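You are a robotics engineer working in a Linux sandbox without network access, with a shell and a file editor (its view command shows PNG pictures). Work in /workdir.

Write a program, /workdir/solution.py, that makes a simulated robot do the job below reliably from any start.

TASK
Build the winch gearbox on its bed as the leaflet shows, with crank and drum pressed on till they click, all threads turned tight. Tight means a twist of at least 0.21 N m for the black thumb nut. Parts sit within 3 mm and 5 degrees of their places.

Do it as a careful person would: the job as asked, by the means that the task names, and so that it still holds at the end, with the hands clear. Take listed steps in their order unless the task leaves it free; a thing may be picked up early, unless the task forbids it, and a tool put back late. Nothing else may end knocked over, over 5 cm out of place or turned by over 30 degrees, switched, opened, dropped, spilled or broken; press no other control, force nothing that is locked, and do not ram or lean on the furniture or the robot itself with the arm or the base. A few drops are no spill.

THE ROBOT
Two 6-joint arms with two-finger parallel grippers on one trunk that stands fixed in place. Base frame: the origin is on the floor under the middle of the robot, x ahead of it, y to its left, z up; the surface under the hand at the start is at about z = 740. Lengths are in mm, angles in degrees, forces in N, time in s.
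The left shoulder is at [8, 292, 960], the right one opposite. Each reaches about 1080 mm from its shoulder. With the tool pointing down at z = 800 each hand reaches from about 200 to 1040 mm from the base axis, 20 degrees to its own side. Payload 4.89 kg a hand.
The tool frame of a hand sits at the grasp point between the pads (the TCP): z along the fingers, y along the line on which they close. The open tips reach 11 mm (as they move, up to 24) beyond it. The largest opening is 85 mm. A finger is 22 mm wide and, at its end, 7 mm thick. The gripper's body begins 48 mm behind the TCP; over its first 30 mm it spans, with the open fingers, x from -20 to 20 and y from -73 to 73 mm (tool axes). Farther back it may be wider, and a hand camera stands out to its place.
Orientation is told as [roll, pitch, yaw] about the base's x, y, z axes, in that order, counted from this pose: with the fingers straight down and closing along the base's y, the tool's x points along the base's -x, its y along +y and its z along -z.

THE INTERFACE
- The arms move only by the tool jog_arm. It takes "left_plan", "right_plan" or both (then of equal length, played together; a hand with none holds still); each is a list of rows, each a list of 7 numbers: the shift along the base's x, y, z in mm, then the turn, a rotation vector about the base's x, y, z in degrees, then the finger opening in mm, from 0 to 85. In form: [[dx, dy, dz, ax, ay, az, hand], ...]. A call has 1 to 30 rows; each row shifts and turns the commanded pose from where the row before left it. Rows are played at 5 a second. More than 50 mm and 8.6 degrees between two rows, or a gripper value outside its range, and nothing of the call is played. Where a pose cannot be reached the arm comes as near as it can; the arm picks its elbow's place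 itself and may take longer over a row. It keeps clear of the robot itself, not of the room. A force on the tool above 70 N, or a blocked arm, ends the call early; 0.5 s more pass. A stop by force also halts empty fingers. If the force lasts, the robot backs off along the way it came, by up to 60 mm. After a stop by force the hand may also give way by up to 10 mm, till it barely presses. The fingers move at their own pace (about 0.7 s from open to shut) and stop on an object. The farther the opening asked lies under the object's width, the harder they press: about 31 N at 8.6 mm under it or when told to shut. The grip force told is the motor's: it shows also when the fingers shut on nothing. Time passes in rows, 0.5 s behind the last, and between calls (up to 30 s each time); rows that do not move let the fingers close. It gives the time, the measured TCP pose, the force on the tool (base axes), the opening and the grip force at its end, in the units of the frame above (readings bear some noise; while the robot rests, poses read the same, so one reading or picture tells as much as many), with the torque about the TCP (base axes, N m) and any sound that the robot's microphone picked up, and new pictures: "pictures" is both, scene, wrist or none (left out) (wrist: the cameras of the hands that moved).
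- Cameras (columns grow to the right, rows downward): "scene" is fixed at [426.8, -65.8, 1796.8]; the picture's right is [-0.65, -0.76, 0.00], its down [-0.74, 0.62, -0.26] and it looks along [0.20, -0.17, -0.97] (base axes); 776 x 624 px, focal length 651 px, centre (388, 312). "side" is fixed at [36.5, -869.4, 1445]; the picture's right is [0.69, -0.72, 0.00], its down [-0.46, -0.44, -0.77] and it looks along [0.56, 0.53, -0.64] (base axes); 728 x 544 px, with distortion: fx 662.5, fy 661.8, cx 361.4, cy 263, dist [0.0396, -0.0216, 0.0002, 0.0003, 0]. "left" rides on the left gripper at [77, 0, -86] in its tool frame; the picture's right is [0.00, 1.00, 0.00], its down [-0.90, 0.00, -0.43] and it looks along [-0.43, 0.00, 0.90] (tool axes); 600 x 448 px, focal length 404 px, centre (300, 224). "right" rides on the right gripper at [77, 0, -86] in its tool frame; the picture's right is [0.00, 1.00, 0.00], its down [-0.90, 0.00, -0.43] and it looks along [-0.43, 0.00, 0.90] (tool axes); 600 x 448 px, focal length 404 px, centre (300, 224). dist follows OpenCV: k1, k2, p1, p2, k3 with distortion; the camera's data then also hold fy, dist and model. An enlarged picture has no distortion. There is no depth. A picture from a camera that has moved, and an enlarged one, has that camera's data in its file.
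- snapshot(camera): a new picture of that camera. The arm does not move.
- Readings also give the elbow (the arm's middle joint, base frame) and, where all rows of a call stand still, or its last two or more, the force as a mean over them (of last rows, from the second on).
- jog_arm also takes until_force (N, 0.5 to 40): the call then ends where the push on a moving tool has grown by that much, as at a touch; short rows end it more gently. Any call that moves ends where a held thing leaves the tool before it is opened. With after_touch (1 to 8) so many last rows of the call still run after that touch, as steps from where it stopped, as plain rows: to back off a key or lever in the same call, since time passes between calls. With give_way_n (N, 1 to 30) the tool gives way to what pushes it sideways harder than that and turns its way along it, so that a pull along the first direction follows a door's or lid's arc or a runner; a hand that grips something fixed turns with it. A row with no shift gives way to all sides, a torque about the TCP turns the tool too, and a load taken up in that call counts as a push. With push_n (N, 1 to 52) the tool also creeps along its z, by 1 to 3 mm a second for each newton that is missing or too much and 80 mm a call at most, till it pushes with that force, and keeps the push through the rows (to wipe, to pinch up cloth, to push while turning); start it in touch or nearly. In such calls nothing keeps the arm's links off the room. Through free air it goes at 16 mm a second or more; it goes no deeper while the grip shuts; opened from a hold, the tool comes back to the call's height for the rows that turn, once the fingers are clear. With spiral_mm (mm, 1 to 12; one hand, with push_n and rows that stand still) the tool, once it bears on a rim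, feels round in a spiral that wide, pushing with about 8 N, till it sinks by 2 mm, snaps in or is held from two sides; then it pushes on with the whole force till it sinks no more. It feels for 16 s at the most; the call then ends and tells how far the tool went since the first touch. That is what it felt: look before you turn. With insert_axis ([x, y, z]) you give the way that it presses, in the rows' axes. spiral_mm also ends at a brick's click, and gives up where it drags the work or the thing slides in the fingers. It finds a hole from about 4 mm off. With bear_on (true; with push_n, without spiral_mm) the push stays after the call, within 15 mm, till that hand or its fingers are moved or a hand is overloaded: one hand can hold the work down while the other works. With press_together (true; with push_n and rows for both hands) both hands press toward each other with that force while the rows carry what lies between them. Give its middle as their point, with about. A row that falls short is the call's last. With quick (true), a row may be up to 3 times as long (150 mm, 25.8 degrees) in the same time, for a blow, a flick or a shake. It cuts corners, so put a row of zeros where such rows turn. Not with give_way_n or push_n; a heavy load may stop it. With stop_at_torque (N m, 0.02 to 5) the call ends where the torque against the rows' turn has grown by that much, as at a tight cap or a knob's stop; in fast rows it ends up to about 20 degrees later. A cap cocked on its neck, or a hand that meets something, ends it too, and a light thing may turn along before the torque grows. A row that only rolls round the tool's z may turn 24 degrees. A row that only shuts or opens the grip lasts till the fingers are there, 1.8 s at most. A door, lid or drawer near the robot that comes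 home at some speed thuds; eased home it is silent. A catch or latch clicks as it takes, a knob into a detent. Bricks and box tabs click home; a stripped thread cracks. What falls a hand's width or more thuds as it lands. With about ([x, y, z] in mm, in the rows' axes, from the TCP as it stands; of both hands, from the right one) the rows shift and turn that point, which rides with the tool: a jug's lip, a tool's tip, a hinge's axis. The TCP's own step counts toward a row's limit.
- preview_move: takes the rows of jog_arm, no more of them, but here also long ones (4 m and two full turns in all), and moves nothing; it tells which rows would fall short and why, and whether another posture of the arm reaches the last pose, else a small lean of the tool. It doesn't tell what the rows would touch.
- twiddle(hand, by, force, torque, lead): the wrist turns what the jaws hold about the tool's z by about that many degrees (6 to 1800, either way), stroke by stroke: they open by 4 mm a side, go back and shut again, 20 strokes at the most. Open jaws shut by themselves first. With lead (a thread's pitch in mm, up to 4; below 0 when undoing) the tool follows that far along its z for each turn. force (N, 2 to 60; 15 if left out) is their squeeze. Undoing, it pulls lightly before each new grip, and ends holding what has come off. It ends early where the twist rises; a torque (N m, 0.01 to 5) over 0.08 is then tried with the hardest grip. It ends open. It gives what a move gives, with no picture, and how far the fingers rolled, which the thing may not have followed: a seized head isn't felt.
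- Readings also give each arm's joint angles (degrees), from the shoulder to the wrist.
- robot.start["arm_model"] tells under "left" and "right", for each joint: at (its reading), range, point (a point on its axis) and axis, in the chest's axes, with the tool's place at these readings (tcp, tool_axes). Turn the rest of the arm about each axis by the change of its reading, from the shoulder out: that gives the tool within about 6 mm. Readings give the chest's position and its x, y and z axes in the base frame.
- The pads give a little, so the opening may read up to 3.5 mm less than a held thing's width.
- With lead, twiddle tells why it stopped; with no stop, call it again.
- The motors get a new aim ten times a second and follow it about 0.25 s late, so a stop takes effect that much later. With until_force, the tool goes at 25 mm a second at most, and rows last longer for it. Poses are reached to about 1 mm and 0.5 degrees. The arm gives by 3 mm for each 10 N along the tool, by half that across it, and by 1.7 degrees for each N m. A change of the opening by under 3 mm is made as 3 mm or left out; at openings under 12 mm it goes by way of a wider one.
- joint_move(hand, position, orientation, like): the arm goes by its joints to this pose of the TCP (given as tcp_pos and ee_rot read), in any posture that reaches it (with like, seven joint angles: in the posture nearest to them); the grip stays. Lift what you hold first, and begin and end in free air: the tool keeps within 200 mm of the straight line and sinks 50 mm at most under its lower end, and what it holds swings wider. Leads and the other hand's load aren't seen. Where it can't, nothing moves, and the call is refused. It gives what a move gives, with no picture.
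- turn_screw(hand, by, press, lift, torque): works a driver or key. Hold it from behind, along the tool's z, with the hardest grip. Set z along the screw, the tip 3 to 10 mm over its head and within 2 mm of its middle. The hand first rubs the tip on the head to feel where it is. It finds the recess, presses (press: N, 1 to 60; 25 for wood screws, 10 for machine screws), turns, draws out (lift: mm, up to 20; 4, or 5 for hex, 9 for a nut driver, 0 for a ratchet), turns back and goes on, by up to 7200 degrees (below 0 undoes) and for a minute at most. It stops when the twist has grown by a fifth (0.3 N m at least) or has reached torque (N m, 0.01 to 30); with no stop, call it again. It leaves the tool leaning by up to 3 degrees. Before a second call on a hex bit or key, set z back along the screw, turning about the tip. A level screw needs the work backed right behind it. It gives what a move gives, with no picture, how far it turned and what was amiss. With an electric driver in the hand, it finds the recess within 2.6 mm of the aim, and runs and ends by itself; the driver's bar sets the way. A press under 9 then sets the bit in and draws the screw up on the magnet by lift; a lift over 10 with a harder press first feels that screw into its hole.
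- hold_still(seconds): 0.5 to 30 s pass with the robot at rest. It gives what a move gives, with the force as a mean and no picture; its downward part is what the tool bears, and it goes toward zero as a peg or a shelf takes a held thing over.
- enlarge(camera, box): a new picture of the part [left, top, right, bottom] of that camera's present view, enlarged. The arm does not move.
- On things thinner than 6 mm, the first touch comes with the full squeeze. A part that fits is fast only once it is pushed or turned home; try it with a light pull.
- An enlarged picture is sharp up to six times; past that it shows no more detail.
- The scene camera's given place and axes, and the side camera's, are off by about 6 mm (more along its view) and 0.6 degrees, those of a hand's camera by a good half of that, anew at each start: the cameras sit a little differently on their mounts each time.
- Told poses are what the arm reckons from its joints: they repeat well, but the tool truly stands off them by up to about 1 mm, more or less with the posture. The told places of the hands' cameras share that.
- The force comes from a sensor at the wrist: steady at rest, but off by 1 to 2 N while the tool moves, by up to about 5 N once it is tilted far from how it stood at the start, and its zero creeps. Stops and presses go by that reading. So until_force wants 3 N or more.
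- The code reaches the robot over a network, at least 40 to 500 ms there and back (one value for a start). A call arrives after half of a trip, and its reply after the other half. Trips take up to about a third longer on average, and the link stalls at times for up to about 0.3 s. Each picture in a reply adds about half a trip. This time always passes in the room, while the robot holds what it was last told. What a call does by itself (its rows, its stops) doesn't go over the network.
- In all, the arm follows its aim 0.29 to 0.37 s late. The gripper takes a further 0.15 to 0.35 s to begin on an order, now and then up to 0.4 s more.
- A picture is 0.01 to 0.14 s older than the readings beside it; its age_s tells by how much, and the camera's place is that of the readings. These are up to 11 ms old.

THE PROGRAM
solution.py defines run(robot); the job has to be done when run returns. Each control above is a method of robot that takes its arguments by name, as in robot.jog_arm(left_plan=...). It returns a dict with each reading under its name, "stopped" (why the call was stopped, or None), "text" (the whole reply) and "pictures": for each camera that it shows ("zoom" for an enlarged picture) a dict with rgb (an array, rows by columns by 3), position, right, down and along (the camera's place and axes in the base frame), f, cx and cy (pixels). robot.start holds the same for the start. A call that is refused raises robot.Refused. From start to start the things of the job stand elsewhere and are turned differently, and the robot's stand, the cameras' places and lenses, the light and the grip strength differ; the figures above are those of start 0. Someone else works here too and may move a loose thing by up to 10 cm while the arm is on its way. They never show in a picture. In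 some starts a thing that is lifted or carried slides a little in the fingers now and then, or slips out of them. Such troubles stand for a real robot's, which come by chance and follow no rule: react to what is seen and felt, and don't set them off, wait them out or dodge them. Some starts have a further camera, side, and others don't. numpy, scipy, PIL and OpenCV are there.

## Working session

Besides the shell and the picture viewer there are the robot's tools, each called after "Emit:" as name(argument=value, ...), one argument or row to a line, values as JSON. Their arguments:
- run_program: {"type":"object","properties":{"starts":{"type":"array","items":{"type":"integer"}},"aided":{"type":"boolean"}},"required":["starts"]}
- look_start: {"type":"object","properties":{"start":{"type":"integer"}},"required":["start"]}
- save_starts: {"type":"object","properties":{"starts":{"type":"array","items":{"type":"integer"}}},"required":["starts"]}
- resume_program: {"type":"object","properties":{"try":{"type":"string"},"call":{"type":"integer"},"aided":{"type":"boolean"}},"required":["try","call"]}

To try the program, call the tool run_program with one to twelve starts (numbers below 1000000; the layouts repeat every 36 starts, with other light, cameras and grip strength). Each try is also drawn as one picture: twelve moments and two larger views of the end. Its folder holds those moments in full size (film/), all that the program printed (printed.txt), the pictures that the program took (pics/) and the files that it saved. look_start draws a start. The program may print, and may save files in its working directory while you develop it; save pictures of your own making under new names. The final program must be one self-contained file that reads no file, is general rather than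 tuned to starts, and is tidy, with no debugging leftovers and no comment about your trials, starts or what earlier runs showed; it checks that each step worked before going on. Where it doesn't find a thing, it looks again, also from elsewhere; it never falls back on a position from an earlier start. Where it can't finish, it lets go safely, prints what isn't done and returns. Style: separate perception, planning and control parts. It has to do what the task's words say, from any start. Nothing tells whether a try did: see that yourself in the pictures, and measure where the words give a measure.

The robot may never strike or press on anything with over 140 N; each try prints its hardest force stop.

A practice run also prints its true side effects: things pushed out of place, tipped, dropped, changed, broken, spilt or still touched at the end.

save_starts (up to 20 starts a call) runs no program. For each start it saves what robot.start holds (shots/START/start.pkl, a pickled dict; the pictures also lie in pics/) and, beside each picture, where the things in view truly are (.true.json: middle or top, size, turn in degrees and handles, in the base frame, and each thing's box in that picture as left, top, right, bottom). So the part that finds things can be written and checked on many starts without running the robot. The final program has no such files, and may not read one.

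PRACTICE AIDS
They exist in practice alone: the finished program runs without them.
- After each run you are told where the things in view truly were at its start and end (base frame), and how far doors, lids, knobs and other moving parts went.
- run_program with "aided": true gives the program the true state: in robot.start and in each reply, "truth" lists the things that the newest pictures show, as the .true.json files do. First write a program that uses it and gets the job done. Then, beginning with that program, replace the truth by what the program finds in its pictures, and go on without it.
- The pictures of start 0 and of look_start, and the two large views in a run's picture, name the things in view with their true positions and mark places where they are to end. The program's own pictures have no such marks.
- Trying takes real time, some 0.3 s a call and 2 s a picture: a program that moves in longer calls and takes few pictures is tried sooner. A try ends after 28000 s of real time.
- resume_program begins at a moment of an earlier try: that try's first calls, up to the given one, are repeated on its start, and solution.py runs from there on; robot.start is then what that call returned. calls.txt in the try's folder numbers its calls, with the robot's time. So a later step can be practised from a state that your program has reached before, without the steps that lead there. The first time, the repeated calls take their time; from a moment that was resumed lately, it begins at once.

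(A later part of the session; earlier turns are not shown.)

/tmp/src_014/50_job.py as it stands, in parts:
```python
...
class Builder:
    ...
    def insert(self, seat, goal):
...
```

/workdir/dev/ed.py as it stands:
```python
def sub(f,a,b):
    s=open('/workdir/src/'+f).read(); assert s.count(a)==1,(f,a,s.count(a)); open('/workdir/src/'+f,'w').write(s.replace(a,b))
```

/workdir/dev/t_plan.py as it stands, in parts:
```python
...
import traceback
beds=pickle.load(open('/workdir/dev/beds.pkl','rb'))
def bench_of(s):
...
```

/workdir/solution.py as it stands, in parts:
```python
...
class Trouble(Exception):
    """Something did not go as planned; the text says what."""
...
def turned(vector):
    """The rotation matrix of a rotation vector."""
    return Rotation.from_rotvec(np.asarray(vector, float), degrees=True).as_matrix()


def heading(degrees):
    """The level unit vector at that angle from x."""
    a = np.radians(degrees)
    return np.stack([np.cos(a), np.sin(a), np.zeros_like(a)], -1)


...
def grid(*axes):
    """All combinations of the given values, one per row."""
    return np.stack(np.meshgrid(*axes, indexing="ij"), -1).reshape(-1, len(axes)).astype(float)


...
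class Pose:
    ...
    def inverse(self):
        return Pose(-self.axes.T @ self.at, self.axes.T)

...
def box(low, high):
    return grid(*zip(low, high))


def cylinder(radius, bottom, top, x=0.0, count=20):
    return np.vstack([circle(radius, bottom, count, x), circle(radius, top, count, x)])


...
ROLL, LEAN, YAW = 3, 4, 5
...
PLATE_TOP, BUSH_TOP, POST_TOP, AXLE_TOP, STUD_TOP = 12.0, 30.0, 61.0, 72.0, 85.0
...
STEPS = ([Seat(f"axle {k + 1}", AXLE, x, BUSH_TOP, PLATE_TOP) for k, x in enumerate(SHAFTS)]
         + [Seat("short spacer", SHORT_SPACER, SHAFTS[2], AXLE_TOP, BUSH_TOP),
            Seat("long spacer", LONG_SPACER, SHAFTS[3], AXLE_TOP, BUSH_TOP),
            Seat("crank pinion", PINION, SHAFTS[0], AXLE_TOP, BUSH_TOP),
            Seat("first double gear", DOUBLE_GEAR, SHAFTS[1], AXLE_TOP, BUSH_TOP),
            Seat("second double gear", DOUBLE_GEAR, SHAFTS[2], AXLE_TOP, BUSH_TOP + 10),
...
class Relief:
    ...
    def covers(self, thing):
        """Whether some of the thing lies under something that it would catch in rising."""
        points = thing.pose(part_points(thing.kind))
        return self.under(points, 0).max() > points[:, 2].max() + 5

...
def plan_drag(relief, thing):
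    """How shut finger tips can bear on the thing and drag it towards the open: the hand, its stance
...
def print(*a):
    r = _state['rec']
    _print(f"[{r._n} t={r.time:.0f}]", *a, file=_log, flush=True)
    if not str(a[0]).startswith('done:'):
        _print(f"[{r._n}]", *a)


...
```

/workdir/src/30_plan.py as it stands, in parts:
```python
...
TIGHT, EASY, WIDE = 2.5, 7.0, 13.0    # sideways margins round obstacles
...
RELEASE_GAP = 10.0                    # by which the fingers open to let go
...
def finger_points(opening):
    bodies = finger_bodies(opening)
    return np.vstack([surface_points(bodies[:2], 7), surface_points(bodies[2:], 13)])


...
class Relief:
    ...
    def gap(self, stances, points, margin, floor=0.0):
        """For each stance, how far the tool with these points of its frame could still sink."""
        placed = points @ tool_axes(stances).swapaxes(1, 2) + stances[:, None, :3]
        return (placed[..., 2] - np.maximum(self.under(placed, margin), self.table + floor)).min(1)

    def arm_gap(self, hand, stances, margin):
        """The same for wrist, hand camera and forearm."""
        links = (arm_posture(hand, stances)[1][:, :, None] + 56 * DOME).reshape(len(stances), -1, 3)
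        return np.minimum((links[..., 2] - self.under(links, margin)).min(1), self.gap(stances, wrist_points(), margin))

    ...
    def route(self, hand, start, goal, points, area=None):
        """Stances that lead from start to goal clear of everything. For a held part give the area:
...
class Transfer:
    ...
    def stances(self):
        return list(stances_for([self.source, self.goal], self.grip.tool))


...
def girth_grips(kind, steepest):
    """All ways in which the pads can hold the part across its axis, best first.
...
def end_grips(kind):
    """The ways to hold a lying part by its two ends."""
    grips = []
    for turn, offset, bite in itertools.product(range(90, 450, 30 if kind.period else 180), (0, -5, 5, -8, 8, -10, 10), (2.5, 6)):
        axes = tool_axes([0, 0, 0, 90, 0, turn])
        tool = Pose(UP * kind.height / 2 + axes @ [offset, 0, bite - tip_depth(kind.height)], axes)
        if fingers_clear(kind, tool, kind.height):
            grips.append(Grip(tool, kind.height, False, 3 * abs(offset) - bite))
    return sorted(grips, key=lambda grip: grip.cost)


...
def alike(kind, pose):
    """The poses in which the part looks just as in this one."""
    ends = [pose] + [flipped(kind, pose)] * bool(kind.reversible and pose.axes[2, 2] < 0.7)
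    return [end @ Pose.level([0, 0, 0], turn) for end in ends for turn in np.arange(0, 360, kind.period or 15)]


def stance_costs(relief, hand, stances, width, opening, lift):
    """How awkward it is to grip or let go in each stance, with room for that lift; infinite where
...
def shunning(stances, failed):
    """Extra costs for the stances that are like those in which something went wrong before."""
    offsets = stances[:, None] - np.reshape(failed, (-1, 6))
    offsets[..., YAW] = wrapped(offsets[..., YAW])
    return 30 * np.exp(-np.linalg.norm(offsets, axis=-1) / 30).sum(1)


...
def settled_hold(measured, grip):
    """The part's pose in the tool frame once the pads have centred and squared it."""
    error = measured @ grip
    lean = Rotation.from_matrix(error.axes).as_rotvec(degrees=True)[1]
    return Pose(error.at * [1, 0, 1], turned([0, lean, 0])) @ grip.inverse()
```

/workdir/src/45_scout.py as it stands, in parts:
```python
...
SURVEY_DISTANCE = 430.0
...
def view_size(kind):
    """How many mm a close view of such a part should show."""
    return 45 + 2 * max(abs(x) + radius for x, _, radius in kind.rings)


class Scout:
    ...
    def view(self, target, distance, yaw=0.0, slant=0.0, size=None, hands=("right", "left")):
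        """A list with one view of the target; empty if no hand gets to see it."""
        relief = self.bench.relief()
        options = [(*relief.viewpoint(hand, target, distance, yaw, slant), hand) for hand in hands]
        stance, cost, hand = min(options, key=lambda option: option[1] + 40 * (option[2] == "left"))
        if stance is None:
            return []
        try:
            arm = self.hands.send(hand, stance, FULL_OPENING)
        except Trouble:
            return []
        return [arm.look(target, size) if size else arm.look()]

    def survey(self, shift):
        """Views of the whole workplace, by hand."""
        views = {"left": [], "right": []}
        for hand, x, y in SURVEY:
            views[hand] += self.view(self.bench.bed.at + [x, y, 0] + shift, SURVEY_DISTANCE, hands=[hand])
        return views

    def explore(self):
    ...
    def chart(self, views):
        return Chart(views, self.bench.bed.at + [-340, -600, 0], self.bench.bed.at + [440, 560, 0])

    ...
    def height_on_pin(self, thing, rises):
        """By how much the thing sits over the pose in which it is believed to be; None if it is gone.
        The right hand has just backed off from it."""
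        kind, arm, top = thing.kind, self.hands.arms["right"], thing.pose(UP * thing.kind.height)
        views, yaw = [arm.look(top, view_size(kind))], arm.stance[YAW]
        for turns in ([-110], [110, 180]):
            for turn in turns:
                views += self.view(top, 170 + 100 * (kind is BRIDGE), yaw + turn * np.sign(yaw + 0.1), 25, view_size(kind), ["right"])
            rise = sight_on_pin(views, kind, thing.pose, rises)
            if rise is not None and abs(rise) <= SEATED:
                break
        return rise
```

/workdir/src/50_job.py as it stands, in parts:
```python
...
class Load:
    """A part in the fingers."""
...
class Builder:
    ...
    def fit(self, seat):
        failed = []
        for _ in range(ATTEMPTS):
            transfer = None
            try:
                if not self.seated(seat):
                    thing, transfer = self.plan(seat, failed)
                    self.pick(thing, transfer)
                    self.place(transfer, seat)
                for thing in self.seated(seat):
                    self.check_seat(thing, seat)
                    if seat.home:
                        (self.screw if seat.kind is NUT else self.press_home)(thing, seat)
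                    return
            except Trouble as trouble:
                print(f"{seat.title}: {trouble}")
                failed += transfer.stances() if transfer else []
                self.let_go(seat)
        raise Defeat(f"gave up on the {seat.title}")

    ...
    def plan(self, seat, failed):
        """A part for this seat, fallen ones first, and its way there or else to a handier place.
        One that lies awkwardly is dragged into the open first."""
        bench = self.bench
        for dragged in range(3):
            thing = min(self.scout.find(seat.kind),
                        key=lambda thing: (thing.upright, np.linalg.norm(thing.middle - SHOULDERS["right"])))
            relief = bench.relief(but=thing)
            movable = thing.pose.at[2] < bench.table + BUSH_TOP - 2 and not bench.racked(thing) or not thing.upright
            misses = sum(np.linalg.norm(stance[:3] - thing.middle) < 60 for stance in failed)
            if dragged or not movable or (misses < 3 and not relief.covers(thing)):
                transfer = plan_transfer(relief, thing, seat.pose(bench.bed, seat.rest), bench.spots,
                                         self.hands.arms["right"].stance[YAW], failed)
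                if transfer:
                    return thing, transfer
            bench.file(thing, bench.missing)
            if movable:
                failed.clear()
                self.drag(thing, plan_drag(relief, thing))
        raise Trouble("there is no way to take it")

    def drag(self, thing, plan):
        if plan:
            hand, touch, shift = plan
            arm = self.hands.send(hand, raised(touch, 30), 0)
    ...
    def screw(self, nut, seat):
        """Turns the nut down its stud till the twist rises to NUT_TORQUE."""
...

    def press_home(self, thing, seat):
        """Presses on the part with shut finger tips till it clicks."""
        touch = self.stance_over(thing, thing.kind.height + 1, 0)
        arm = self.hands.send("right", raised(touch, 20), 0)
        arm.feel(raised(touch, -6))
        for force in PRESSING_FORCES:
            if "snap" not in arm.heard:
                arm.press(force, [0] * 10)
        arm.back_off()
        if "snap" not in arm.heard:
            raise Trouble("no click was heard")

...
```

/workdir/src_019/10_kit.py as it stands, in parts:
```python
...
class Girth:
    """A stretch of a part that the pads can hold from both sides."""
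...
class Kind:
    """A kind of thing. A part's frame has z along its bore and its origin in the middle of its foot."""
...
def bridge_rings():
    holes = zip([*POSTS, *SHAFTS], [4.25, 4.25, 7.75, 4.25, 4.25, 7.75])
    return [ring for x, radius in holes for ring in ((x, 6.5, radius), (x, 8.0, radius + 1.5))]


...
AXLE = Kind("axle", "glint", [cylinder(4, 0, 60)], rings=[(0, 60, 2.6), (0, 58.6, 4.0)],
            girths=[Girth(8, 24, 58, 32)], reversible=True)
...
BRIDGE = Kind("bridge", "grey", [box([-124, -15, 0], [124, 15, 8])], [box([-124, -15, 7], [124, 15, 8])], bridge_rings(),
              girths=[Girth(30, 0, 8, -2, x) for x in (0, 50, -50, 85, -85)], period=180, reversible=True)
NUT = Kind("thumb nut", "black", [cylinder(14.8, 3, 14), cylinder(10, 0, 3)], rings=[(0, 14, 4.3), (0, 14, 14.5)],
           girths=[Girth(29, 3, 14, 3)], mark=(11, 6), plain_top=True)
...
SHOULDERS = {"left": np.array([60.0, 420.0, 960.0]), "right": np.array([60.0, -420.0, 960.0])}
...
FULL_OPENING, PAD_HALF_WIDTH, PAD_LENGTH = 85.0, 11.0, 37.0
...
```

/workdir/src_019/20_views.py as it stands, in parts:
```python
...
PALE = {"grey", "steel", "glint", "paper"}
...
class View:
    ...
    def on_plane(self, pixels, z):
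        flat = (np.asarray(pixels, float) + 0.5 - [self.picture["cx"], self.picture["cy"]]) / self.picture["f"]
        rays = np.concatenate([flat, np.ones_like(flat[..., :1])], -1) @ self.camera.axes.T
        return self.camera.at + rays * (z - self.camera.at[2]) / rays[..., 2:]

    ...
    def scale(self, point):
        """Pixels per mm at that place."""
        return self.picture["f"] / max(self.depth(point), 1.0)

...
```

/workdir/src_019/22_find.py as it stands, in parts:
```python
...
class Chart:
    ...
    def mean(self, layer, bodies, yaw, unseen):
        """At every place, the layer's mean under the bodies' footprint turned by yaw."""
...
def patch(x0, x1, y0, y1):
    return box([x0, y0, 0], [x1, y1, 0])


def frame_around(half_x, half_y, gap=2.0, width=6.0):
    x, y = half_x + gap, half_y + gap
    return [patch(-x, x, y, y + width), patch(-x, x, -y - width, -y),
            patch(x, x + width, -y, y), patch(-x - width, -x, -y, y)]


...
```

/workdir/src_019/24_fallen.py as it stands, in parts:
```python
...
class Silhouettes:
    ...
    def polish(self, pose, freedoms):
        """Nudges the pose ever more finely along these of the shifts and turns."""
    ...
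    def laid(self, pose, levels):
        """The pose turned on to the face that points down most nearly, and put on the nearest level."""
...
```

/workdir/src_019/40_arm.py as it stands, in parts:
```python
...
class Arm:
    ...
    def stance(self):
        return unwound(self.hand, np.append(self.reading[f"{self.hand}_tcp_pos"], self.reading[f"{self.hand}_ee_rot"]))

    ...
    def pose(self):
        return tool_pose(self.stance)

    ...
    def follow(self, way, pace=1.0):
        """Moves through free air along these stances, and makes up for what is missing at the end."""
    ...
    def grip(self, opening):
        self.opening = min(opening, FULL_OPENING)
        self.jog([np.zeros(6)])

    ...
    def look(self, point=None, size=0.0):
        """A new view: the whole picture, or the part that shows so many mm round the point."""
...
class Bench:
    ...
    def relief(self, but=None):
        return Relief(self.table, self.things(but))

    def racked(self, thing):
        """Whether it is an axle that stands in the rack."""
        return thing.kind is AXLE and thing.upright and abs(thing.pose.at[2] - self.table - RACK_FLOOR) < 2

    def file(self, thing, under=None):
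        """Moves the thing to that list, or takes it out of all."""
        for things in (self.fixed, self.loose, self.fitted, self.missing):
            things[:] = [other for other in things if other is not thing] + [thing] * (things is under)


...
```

```bash
cd /workdir/dev; cat ed.py; cat > /tmp/e1.py <<'EOF'
import sys; sys.path.insert(0,'/workdir/dev')
from ed import sub
sub('40_arm.py','''    def file(self, thing, under=None):
''','''    def pinned(self, thing):
        """Whether it stands in the rack or over a seat, so that it can only be lifted out."""
        x, y, _ = self.bed.inverse()(thing.pose.at)
        return self.racked(thing) or (thing.upright and any(np.hypot(x - seat.x, y) < 5 for seat in STEPS))

    def file(self, thing, under=None):
''')
sub('50_job.py','''            movable = thing.pose.at[2] < bench.table + BUSH_TOP - 2 and not bench.racked(thing) or not thing.upright
            misses = sum(np.linalg.norm(stance[:3] - thing.middle) < 60 for stance in failed)
            if dragged or not movable or (misses < 3 and not relief.covers(thing)):
''','''            misses = sum(np.linalg.norm(stance[:3] - thing.middle) < 60 for stance in failed)
            awkward = misses >= 3 or relief.covers(thing)
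            if dragged or bench.pinned(thing) or not awkward:
''')
sub('50_job.py','''            if movable:
                failed.clear()
                self.drag(thing, plan_drag(relief, thing))
        raise Trouble("there is no way to take it")

    def drag(self, thing, plan):
        if plan:
''','''            if not bench.pinned(thing):
                failed.clear()
                self.drag(thing, relief)
        raise Trouble("there is no way to take it")

    def drag(self, thing, relief):
        """Bears lightly on the thing with shut finger tips and draws it towards the open."""
        plan = plan_drag(relief, thing)
        if plan:
''')
EOF
python3 /tmp/e1.py; cd /workdir; ./mk.sh; awk 'length>120{print FILENAME": "FNR": "length}' src/*.py; python3 -m pyflakes solution.py 2>&1 | head; python3 -m pycodestyle --max-line-length=125 solution.py 2>&1 | head
```

```text
def sub(f,a,b):
    s=open('/workdir/src/'+f).read(); assert s.count(a)==1,(f,a,s.count(a)); open('/workdir/src/'+f,'w').write(s.replace(a,b))
src/10_kit.py: 76: 121
src/10_kit.py: 104: 121
src/10_kit.py: 127: 132
src/20_views.py: 7: 122
src/22_find.py: 111: 122
src/22_find.py: 154: 128
src/24_fallen.py: 11: 122
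src/24_fallen.py: 122: 125
src/30_plan.py: 156: 127
src/30_plan.py: 183: 131
src/30_plan.py: 188: 123
src/30_plan.py: 250: 122
src/30_plan.py: 265: 130
src/30_plan.py: 296: 127
src/30_plan.py: 348: 122
src/30_plan.py: 358: 121
src/30_plan.py: 387: 129
src/30_plan.py: 412: 125
src/30_plan.py: 422: 128
src/40_arm.py: 160: 123
src/45_scout.py: 6: 121
src/45_scout.py: 10: 130
src/45_scout.py: 149: 125
src/45_scout.py: 183: 134
src/50_job.py: 119: 121
python3.13: No module named pyflakes
python3.13: No module named pycodestyle
```

```bash
cd /workdir; cp solution.py /tmp/before_wrap.py; awk 'length>120{print FILENAME":"FNR":"$0}' src/*.py
```

```text
src/10_kit.py:76:    return Kind(name, colour, [cylinder(8, 0, height)], rings=rings, girths=[Girth(16, 0, height, 2.5)], reversible=True)
src/10_kit.py:104:BRIDGE = Kind("bridge", "grey", [box([-124, -15, 0], [124, 15, 8])], [box([-124, -15, 7], [124, 15, 8])], bridge_rings(),
src/10_kit.py:127:       + [Kind("screw", "steel", [cylinder(4.5, PLATE_TOP - 1, PLATE_TOP, x) + [0, y, 0]]) for x, y in grid([-126, 126], [-35, 35])]
src/20_views.py:7:LOOK_ALIKES = {"black": PALE | {"black", "slate"}, "grey": PALE, "steel": PALE, "glint": set(COLOURS) - {"slate", "wood"}}
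src/22_find.py:111:        return chart.mean(grey, [patch(-122, 122, -13, 13)], yaw, 0.3) - chart.mean(grey, frame_around(124, 15), yaw, 0.3)
src/22_find.py:154:    size, origin = (right - left + 2 * shift, bottom - top + 2 * shift), np.float32([[1, 0, shift - left], [0, 1, shift - top]])
src/24_fallen.py:11:    shares = [area / view.scale(view.on_plane(middle, z)) ** 2 / usual for area, middle in zip(stats[1:, 4], middles[1:])]
src/24_fallen.py:122:        options = [(pose, 0.0) for pose in free] + [(self.polish(self.laid(pose, levels), [0, 1, 5]), 0.04) for pose in free]
src/30_plan.py:156:        near = np.append(start[:3] + goal[:3] + SHOULDERS[hand] * [0.5, 0.5, 0], start[3:] + goal[3:]) / [2.5, 2.5, 2, 2, 2, 2]
src/30_plan.py:183:        options = grid(aim - slant + np.arange(-48, 25, 6), yaw + np.arange(-180, 180, 15), distance * np.array([1, 1.25, 1.6, 2]))
src/30_plan.py:188:        costs = (np.abs(options[:, 0] - aim + slant) + 0.5 * np.abs(options[:, 1] - yaw) + 40 * (options[:, 2] / distance))
src/30_plan.py:250:            covered = (np.abs(x) <= PAD_HALF_WIDTH - 1) & (z <= depth - 0.5 * abs(axes[2, 0])) & (z >= depth - PAD_LENGTH)
src/30_plan.py:265:    for turn, offset, bite in itertools.product(range(90, 450, 30 if kind.period else 180), (0, -5, 5, -8, 8, -10, 10), (2.5, 6)):
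src/30_plan.py:296:            usable = usable[(relief.gap(placed, finger_points(apart), TIGHT) > 0.4) & (relief.arm_gap(hand, placed, EASY) > 5)]
src/30_plan.py:348:        yield True, alike(kind, seat_pose), [grip for grip in girth_grips(kind, 60 if kind is AXLE else 23) if grip.exact]
src/30_plan.py:358:                attitudes = [turned(tilt * heading(turn + 90)) for turn in np.arange(0, (tilt and kind.period) or 1, 90)]
src/30_plan.py:387:            place_costs = stance_costs(relief, hand, places, grip.width, grip.width + RELEASE_GAP, 70) + shunning(places, failed)
src/30_plan.py:412:    stances = np.array([[*place, 0, lean, yaw] for place in places for lean in (0, 20, -20) for yaw in range(-180, 180, 30)])
src/30_plan.py:422:                costs[usable] += stance_costs(relief, hand, stances[usable] + np.append(share * shift, [0, 0, 0]), 0, 0, 45) / 3
src/40_arm.py:160:        arm.follow(self.bench.relief().route(arm.hand, arm.stance, stance, np.vstack(points), area), 0.55 if load else 1.0)
src/45_scout.py:6:SURVEY = [("left", x, 540) for x in (260, 20, -220)] + [("right", -220, 170), ("right", -220, -270), ("right", 20, -270),
src/45_scout.py:10:CALIBRATION = {"right": [(280, 0, 12), (190, -90, 12), (200, -150, 12), (190, 0, 30), (180, 0, 0), (190, 90, 12), (200, 150, 12)],
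src/45_scout.py:149:                views = sum(self.survey(shift).values() if shift else (self.view(near, 340, yaw, 8) for yaw in (0, 120)), [])
src/45_scout.py:183:                views += self.view(top, 170 + 100 * (kind is BRIDGE), yaw + turn * np.sign(yaw + 0.1), 25, view_size(kind), ["right"])
src/50_job.py:119:        self.load, arm.heard = Load(arm, thing, settled_hold(arm.pose.inverse() @ thing.pose, grip.tool), grip.width), ""
```

```bash
cd /workdir/dev; cat > /tmp/e2.py <<'EOF'
import sys; sys.path.insert(0,'/workdir/dev')
from ed import sub
sub('10_kit.py','''    return Kind(name, colour, [cylinder(8, 0, height)], rings=rings, girths=[Girth(16, 0, height, 2.5)], reversible=True)
''','''    return Kind(name, colour, [cylinder(8, 0, height)], rings=rings,
                girths=[Girth(16, 0, height, 2.5)], reversible=True)
''')
sub('10_kit.py','''BRIDGE = Kind("bridge", "grey", [box([-124, -15, 0], [124, 15, 8])], [box([-124, -15, 7], [124, 15, 8])], bridge_rings(),
''','''BRIDGE = Kind("bridge", "grey", [box([-124, -15, 0], [124, 15, 8])],
              [box([-124, -15, 7], [124, 15, 8])], bridge_rings(),
''')
sub('10_kit.py','''PLATE_TOP, x) + [0, y, 0]]) for x, y in grid([-126, 126], [-35, 35])]
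''','''PLATE_TOP, x) + [0, y, 0]])
          for x, y in grid([-126, 126], [-35, 35])]
''')
sub('20_views.py','''"grey": PALE, "steel": PALE, "glint": set''','''"grey": PALE, "steel": PALE,
               "glint": set''')
sub('22_find.py','''        return chart.mean(grey, [patch(-122, 122, -13, 13)], yaw, 0.3) - chart.mean(grey, frame_around(124, 15), yaw, 0.3)
''','''        return (chart.mean(grey, [patch(-122, 122, -13, 13)], yaw, 0.3)
                - chart.mean(grey, frame_around(124, 15), yaw, 0.3))
''')
sub('22_find.py','''    size, origin = (right - left + 2 * shift, bottom - top + 2 * shift), np.float32([[1, 0, shift - left], [0, 1, shift - top]])
''','''    size = (right - left + 2 * shift, bottom - top + 2 * shift)
    origin = np.float32([[1, 0, shift - left], [0, 1, shift - top]])
''')
sub('24_fallen.py','''    shares = [area / view.scale(view.on_plane(middle, z)) ** 2 / usual for area, middle in zip(stats[1:, 4], middles[1:])]
''','''    shares = [area / view.scale(view.on_plane(middle, z)) ** 2 / usual
              for area, middle in zip(stats[1:, cv2.CC_STAT_AREA], middles[1:])]
''')
sub('24_fallen.py','''        options = [(pose, 0.0) for pose in free] + [(self.polish(self.laid(pose, levels), [0, 1, 5]), 0.04) for pose in free]
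''','''        flat = [self.polish(self.laid(pose, levels), [0, 1, 5]) for pose in free]
        options = [(pose, 0.0) for pose in free] + [(pose, 0.04) for pose in flat]
''')
sub('30_plan.py','''        near = np.append(start[:3] + goal[:3] + SHOULDERS[hand] * [0.5, 0.5, 0], start[3:] + goal[3:]) / [2.5, 2.5, 2, 2, 2, 2]
''','''        near = (start + goal) / 2
        near[:2] += 0.2 * (SHOULDERS[hand] - near[:3])[:2]
''')
sub('30_plan.py','''        options = grid(aim - slant + np.arange(-48, 25, 6), yaw + np.arange(-180, 180, 15), distance * np.array([1, 1.25, 1.6, 2]))
''','''        options = grid(aim - slant + np.arange(-48, 25, 6), yaw + np.arange(-180, 180, 15),
                       distance * np.array([1, 1.25, 1.6, 2]))
''')
sub('30_plan.py','''        costs = (np.abs(options[:, 0] - aim + slant) + 0.5 * np.abs(options[:, 1] - yaw) + 40 * (options[:, 2] / distance))
''','''        costs = np.abs(options - [aim - slant, yaw, 0]) @ [1, 0.5, 40 / distance]
''')
sub('30_plan.py','''            covered = (np.abs(x) <= PAD_HALF_WIDTH - 1) & (z <= depth - 0.5 * abs(axes[2, 0])) & (z >= depth - PAD_LENGTH)
''','''            covered = ((np.abs(x) <= PAD_HALF_WIDTH - 1)
                       & (z <= depth - 0.5 * abs(axes[2, 0])) & (z >= depth - PAD_LENGTH))
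''')
sub('30_plan.py','''    grips = []
    for turn, offset, bite in itertools.product(range(90, 450, 30 if kind.period else 180), (0, -5, 5, -8, 8, -10, 10), (2.5, 6)):
''','''    turns, grips = range(90, 450, 30 if kind.period else 180), []
    for turn, offset, bite in itertools.product(turns, (0, -5, 5, -8, 8, -10, 10), (2.5, 6)):
''')
sub('30_plan.py','''            usable = usable[(relief.gap(placed, finger_points(apart), TIGHT) > 0.4) & (relief.arm_gap(hand, placed, EASY) > 5)]
''','''            usable = usable[(relief.gap(placed, finger_points(apart), TIGHT) > 0.4)
                            & (relief.arm_gap(hand, placed, EASY) > 5)]
''')
sub('30_plan.py','''        yield True, alike(kind, seat_pose), [grip for grip in girth_grips(kind, 60 if kind is AXLE else 23) if grip.exact]
''','''        grips = [grip for grip in girth_grips(kind, 60 if kind is AXLE else 23) if grip.exact]
        yield True, alike(kind, seat_pose), grips
''')
sub('30_plan.py','''                attitudes = [turned(tilt * heading(turn + 90)) for turn in np.arange(0, (tilt and kind.period) or 1, 90)]
''','''                turns = np.arange(0, kind.period, 90) if tilt and kind.period else [0]
                attitudes = [turned(tilt * heading(turn + 90)) for turn in turns]
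''')
sub('30_plan.py','''            place_costs = stance_costs(relief, hand, places, grip.width, grip.width + RELEASE_GAP, 70) + shunning(places, failed)
''','''            place_costs = stance_costs(relief, hand, places, grip.width, grip.width + RELEASE_GAP, 70)
            place_costs += shunning(places, failed)
''')
sub('30_plan.py','''    stances = np.array([[*place, 0, lean, yaw] for place in places for lean in (0, 20, -20) for yaw in range(-180, 180, 30)])
''','''    stances = np.array([[*place, 0, lean, yaw]
                        for place, lean, yaw in itertools.product(places, (0, 20, -20), range(-180, 180, 30))])
''')
sub('30_plan.py','''                costs[usable] += stance_costs(relief, hand, stances[usable] + np.append(share * shift, [0, 0, 0]), 0, 0, 45) / 3
''','''                on_the_way = stances[usable] + np.append(share * shift, [0, 0, 0])
                costs[usable] += stance_costs(relief, hand, on_the_way, 0, 0, 45) / 3
''')
sub('40_arm.py','''        arm.follow(self.bench.relief().route(arm.hand, arm.stance, stance, np.vstack(points), area), 0.55 if load else 1.0)
''','''        way = self.bench.relief().route(arm.hand, arm.stance, stance, np.vstack(points), area)
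        arm.follow(way, pace=0.55 if load else 1.0)
''')
sub('45_scout.py','''SURVEY = [("left", x, 540) for x in (260, 20, -220)] + [("right", -220, 170), ("right", -220, -270), ("right", 20, -270),
                                                        ("right", 260, -270), ("right", 260, 170), ("right", 20, 170)]
''','''# The points, from the bed, at which each hand camera looks in a survey.
SURVEY = {"left": [(260, 540), (20, 540), (-220, 540)],
          "right": [(-220, 170), (-220, -270), (20, -270), (260, -270), (260, 170), (20, 170)]}
''')
sub('45_scout.py','''        views = {"left": [], "right": []}
        for hand, x, y in SURVEY:
            views[hand] += self.view(self.bench.bed.at + [x, y, 0] + shift, SURVEY_DISTANCE, hands=[hand])
        return views
''','''        views = {hand: [] for hand in SURVEY}
        for hand, points in SURVEY.items():
            for x, y in points:
                views[hand] += self.view(self.bench.bed.at + [x, y, 0] + shift, SURVEY_DISTANCE, hands=[hand])
        return views
''')
sub('45_scout.py','''(190, 0, 30), (180, 0, 0), (190, 90, 12), (200, 150, 12)],
''','''(190, 0, 30),
                         (180, 0, 0), (190, 90, 12), (200, 150, 12)],
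''')
sub('45_scout.py','''                views = sum(self.survey(shift).values() if shift else (self.view(near, 340, yaw, 8) for yaw in (0, 120)), [])
''','''                looks = self.survey(shift).values() if shift else [self.view(near, 340, yaw, 8) for yaw in (0, 120)]
                views = sum(looks, [])
''')
sub('45_scout.py','''        views, yaw = [arm.look(top, view_size(kind))], arm.stance[YAW]
''','''        size, distance = view_size(kind), 270 if kind is BRIDGE else 170
        views, yaw = [arm.look(top, size)], arm.stance[YAW]
''')
sub('45_scout.py','''                views += self.view(top, 170 + 100 * (kind is BRIDGE), yaw + turn * np.sign(yaw + 0.1), 25, view_size(kind), ["right"])
''','''                views += self.view(top, distance, yaw + turn * np.sign(yaw + 0.1), 25, size, ["right"])
''')
sub('50_job.py','''        self.load, arm.heard = Load(arm, thing, settled_hold(arm.pose.inverse() @ thing.pose, grip.tool), grip.width), ""
''','''        self.load = Load(arm, thing, settled_hold(arm.pose.inverse() @ thing.pose, grip.tool), grip.width)
        arm.heard = ""
''')
EOF
python3 /tmp/e2.py; cd /workdir; ./mk.sh; awk 'length>120{print FILENAME": "FNR": "length}' src/*.py; grep -n "SURVEY\b" dev/*.py | head
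python3 - <<'EOF'
import numpy as np
s=np.random.rand(6)*100;g=np.random.rand(6)*100;S=np.array([60.,-420,960])
a=np.append(s[:3]+g[:3]+S*[.5,.5,0],s[3:]+g[3:])/[2.5,2.5,2,2,2,2]
n=(s+g)/2; n[:2]+=0.2*(S-n[:3])[:2]; print(np.allclose(a,n))
# unused names
import ast,re
src=open('/workdir/solution.py').read(); t=ast.parse(src)
names=set()
for n in ast.walk(t):
    if isinstance(n,(ast.FunctionDef,ast.ClassDef)): names.add(n.name)
for n in t.body:
    if isinstance(n,ast.Assign):
        for x in ast.walk(n):
            if isinstance(x,ast.Name) and isinstance(x.ctx,ast.Store): names.add(x.id)
    if isinstance(n,(ast.Import,ast.ImportFrom)):
        for a in n.names: names.add((a.asname or a.name))
for nm in sorted(names):
    if len(re.findall(r'\b'+nm+r'\b',src))<2: print('unused',nm)
# unused locals / args
for f in ast.walk(t):
    if isinstance(f,ast.FunctionDef):
        st={x.id for x in ast.walk(f) if isinstance(x,ast.Name) and isinstance(x.ctx,ast.Store)}|{a.arg for a in f.args.args}
        ld={x.id for x in ast.walk(f) if isinstance(x,ast.Name) and isinstance(x.ctx,ast.Load)}
        u=st-ld-{'_','self'}
        if u: print(f.name,u)
EOF
```

```text
True
unused __call__
unused __matmul__
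view {'cost'}
press_home {'seat'}
```

```bash
cd /workdir/dev; cat > /tmp/e3.py <<'EOF'
import sys; sys.path.insert(0,'/workdir/dev')
from ed import sub
sub('50_job.py','''                    if seat.home:
                        (self.screw if seat.kind is NUT else self.press_home)(thing, seat)
''','''                    if seat.kind is NUT:
                        self.screw(thing, seat)
                    elif seat.home:
                        self.press_home(thing)
''')
sub('50_job.py','def press_home(self, thing, seat):','def press_home(self, thing):')
sub('45_scout.py','stance, cost, hand = min(','stance, _, hand = min(')
EOF
python3 /tmp/e3.py; cd /workdir; sed -i 's/^SEED, FIRSTS, CHANCE = .*/SEED, FIRSTS, CHANCE = 3, [0, 2, 4, 6, 9, 10], 0.7/' dev/h_drop.py; ./mk.sh dev/h_drop.py; cp -r src src_028; ls runs | tail -12; df -h /workdir | tail -1; du -sh runs
```

```text
020_start1079
020_start1080
020_start1081
020_start1082
020_start1083
021_start48
022_start59
023_start50
024_start39
025_start26
026_start7
027_start9
/dev/vda        252G  8.3G   73G  11% /
6.5G	runs
```

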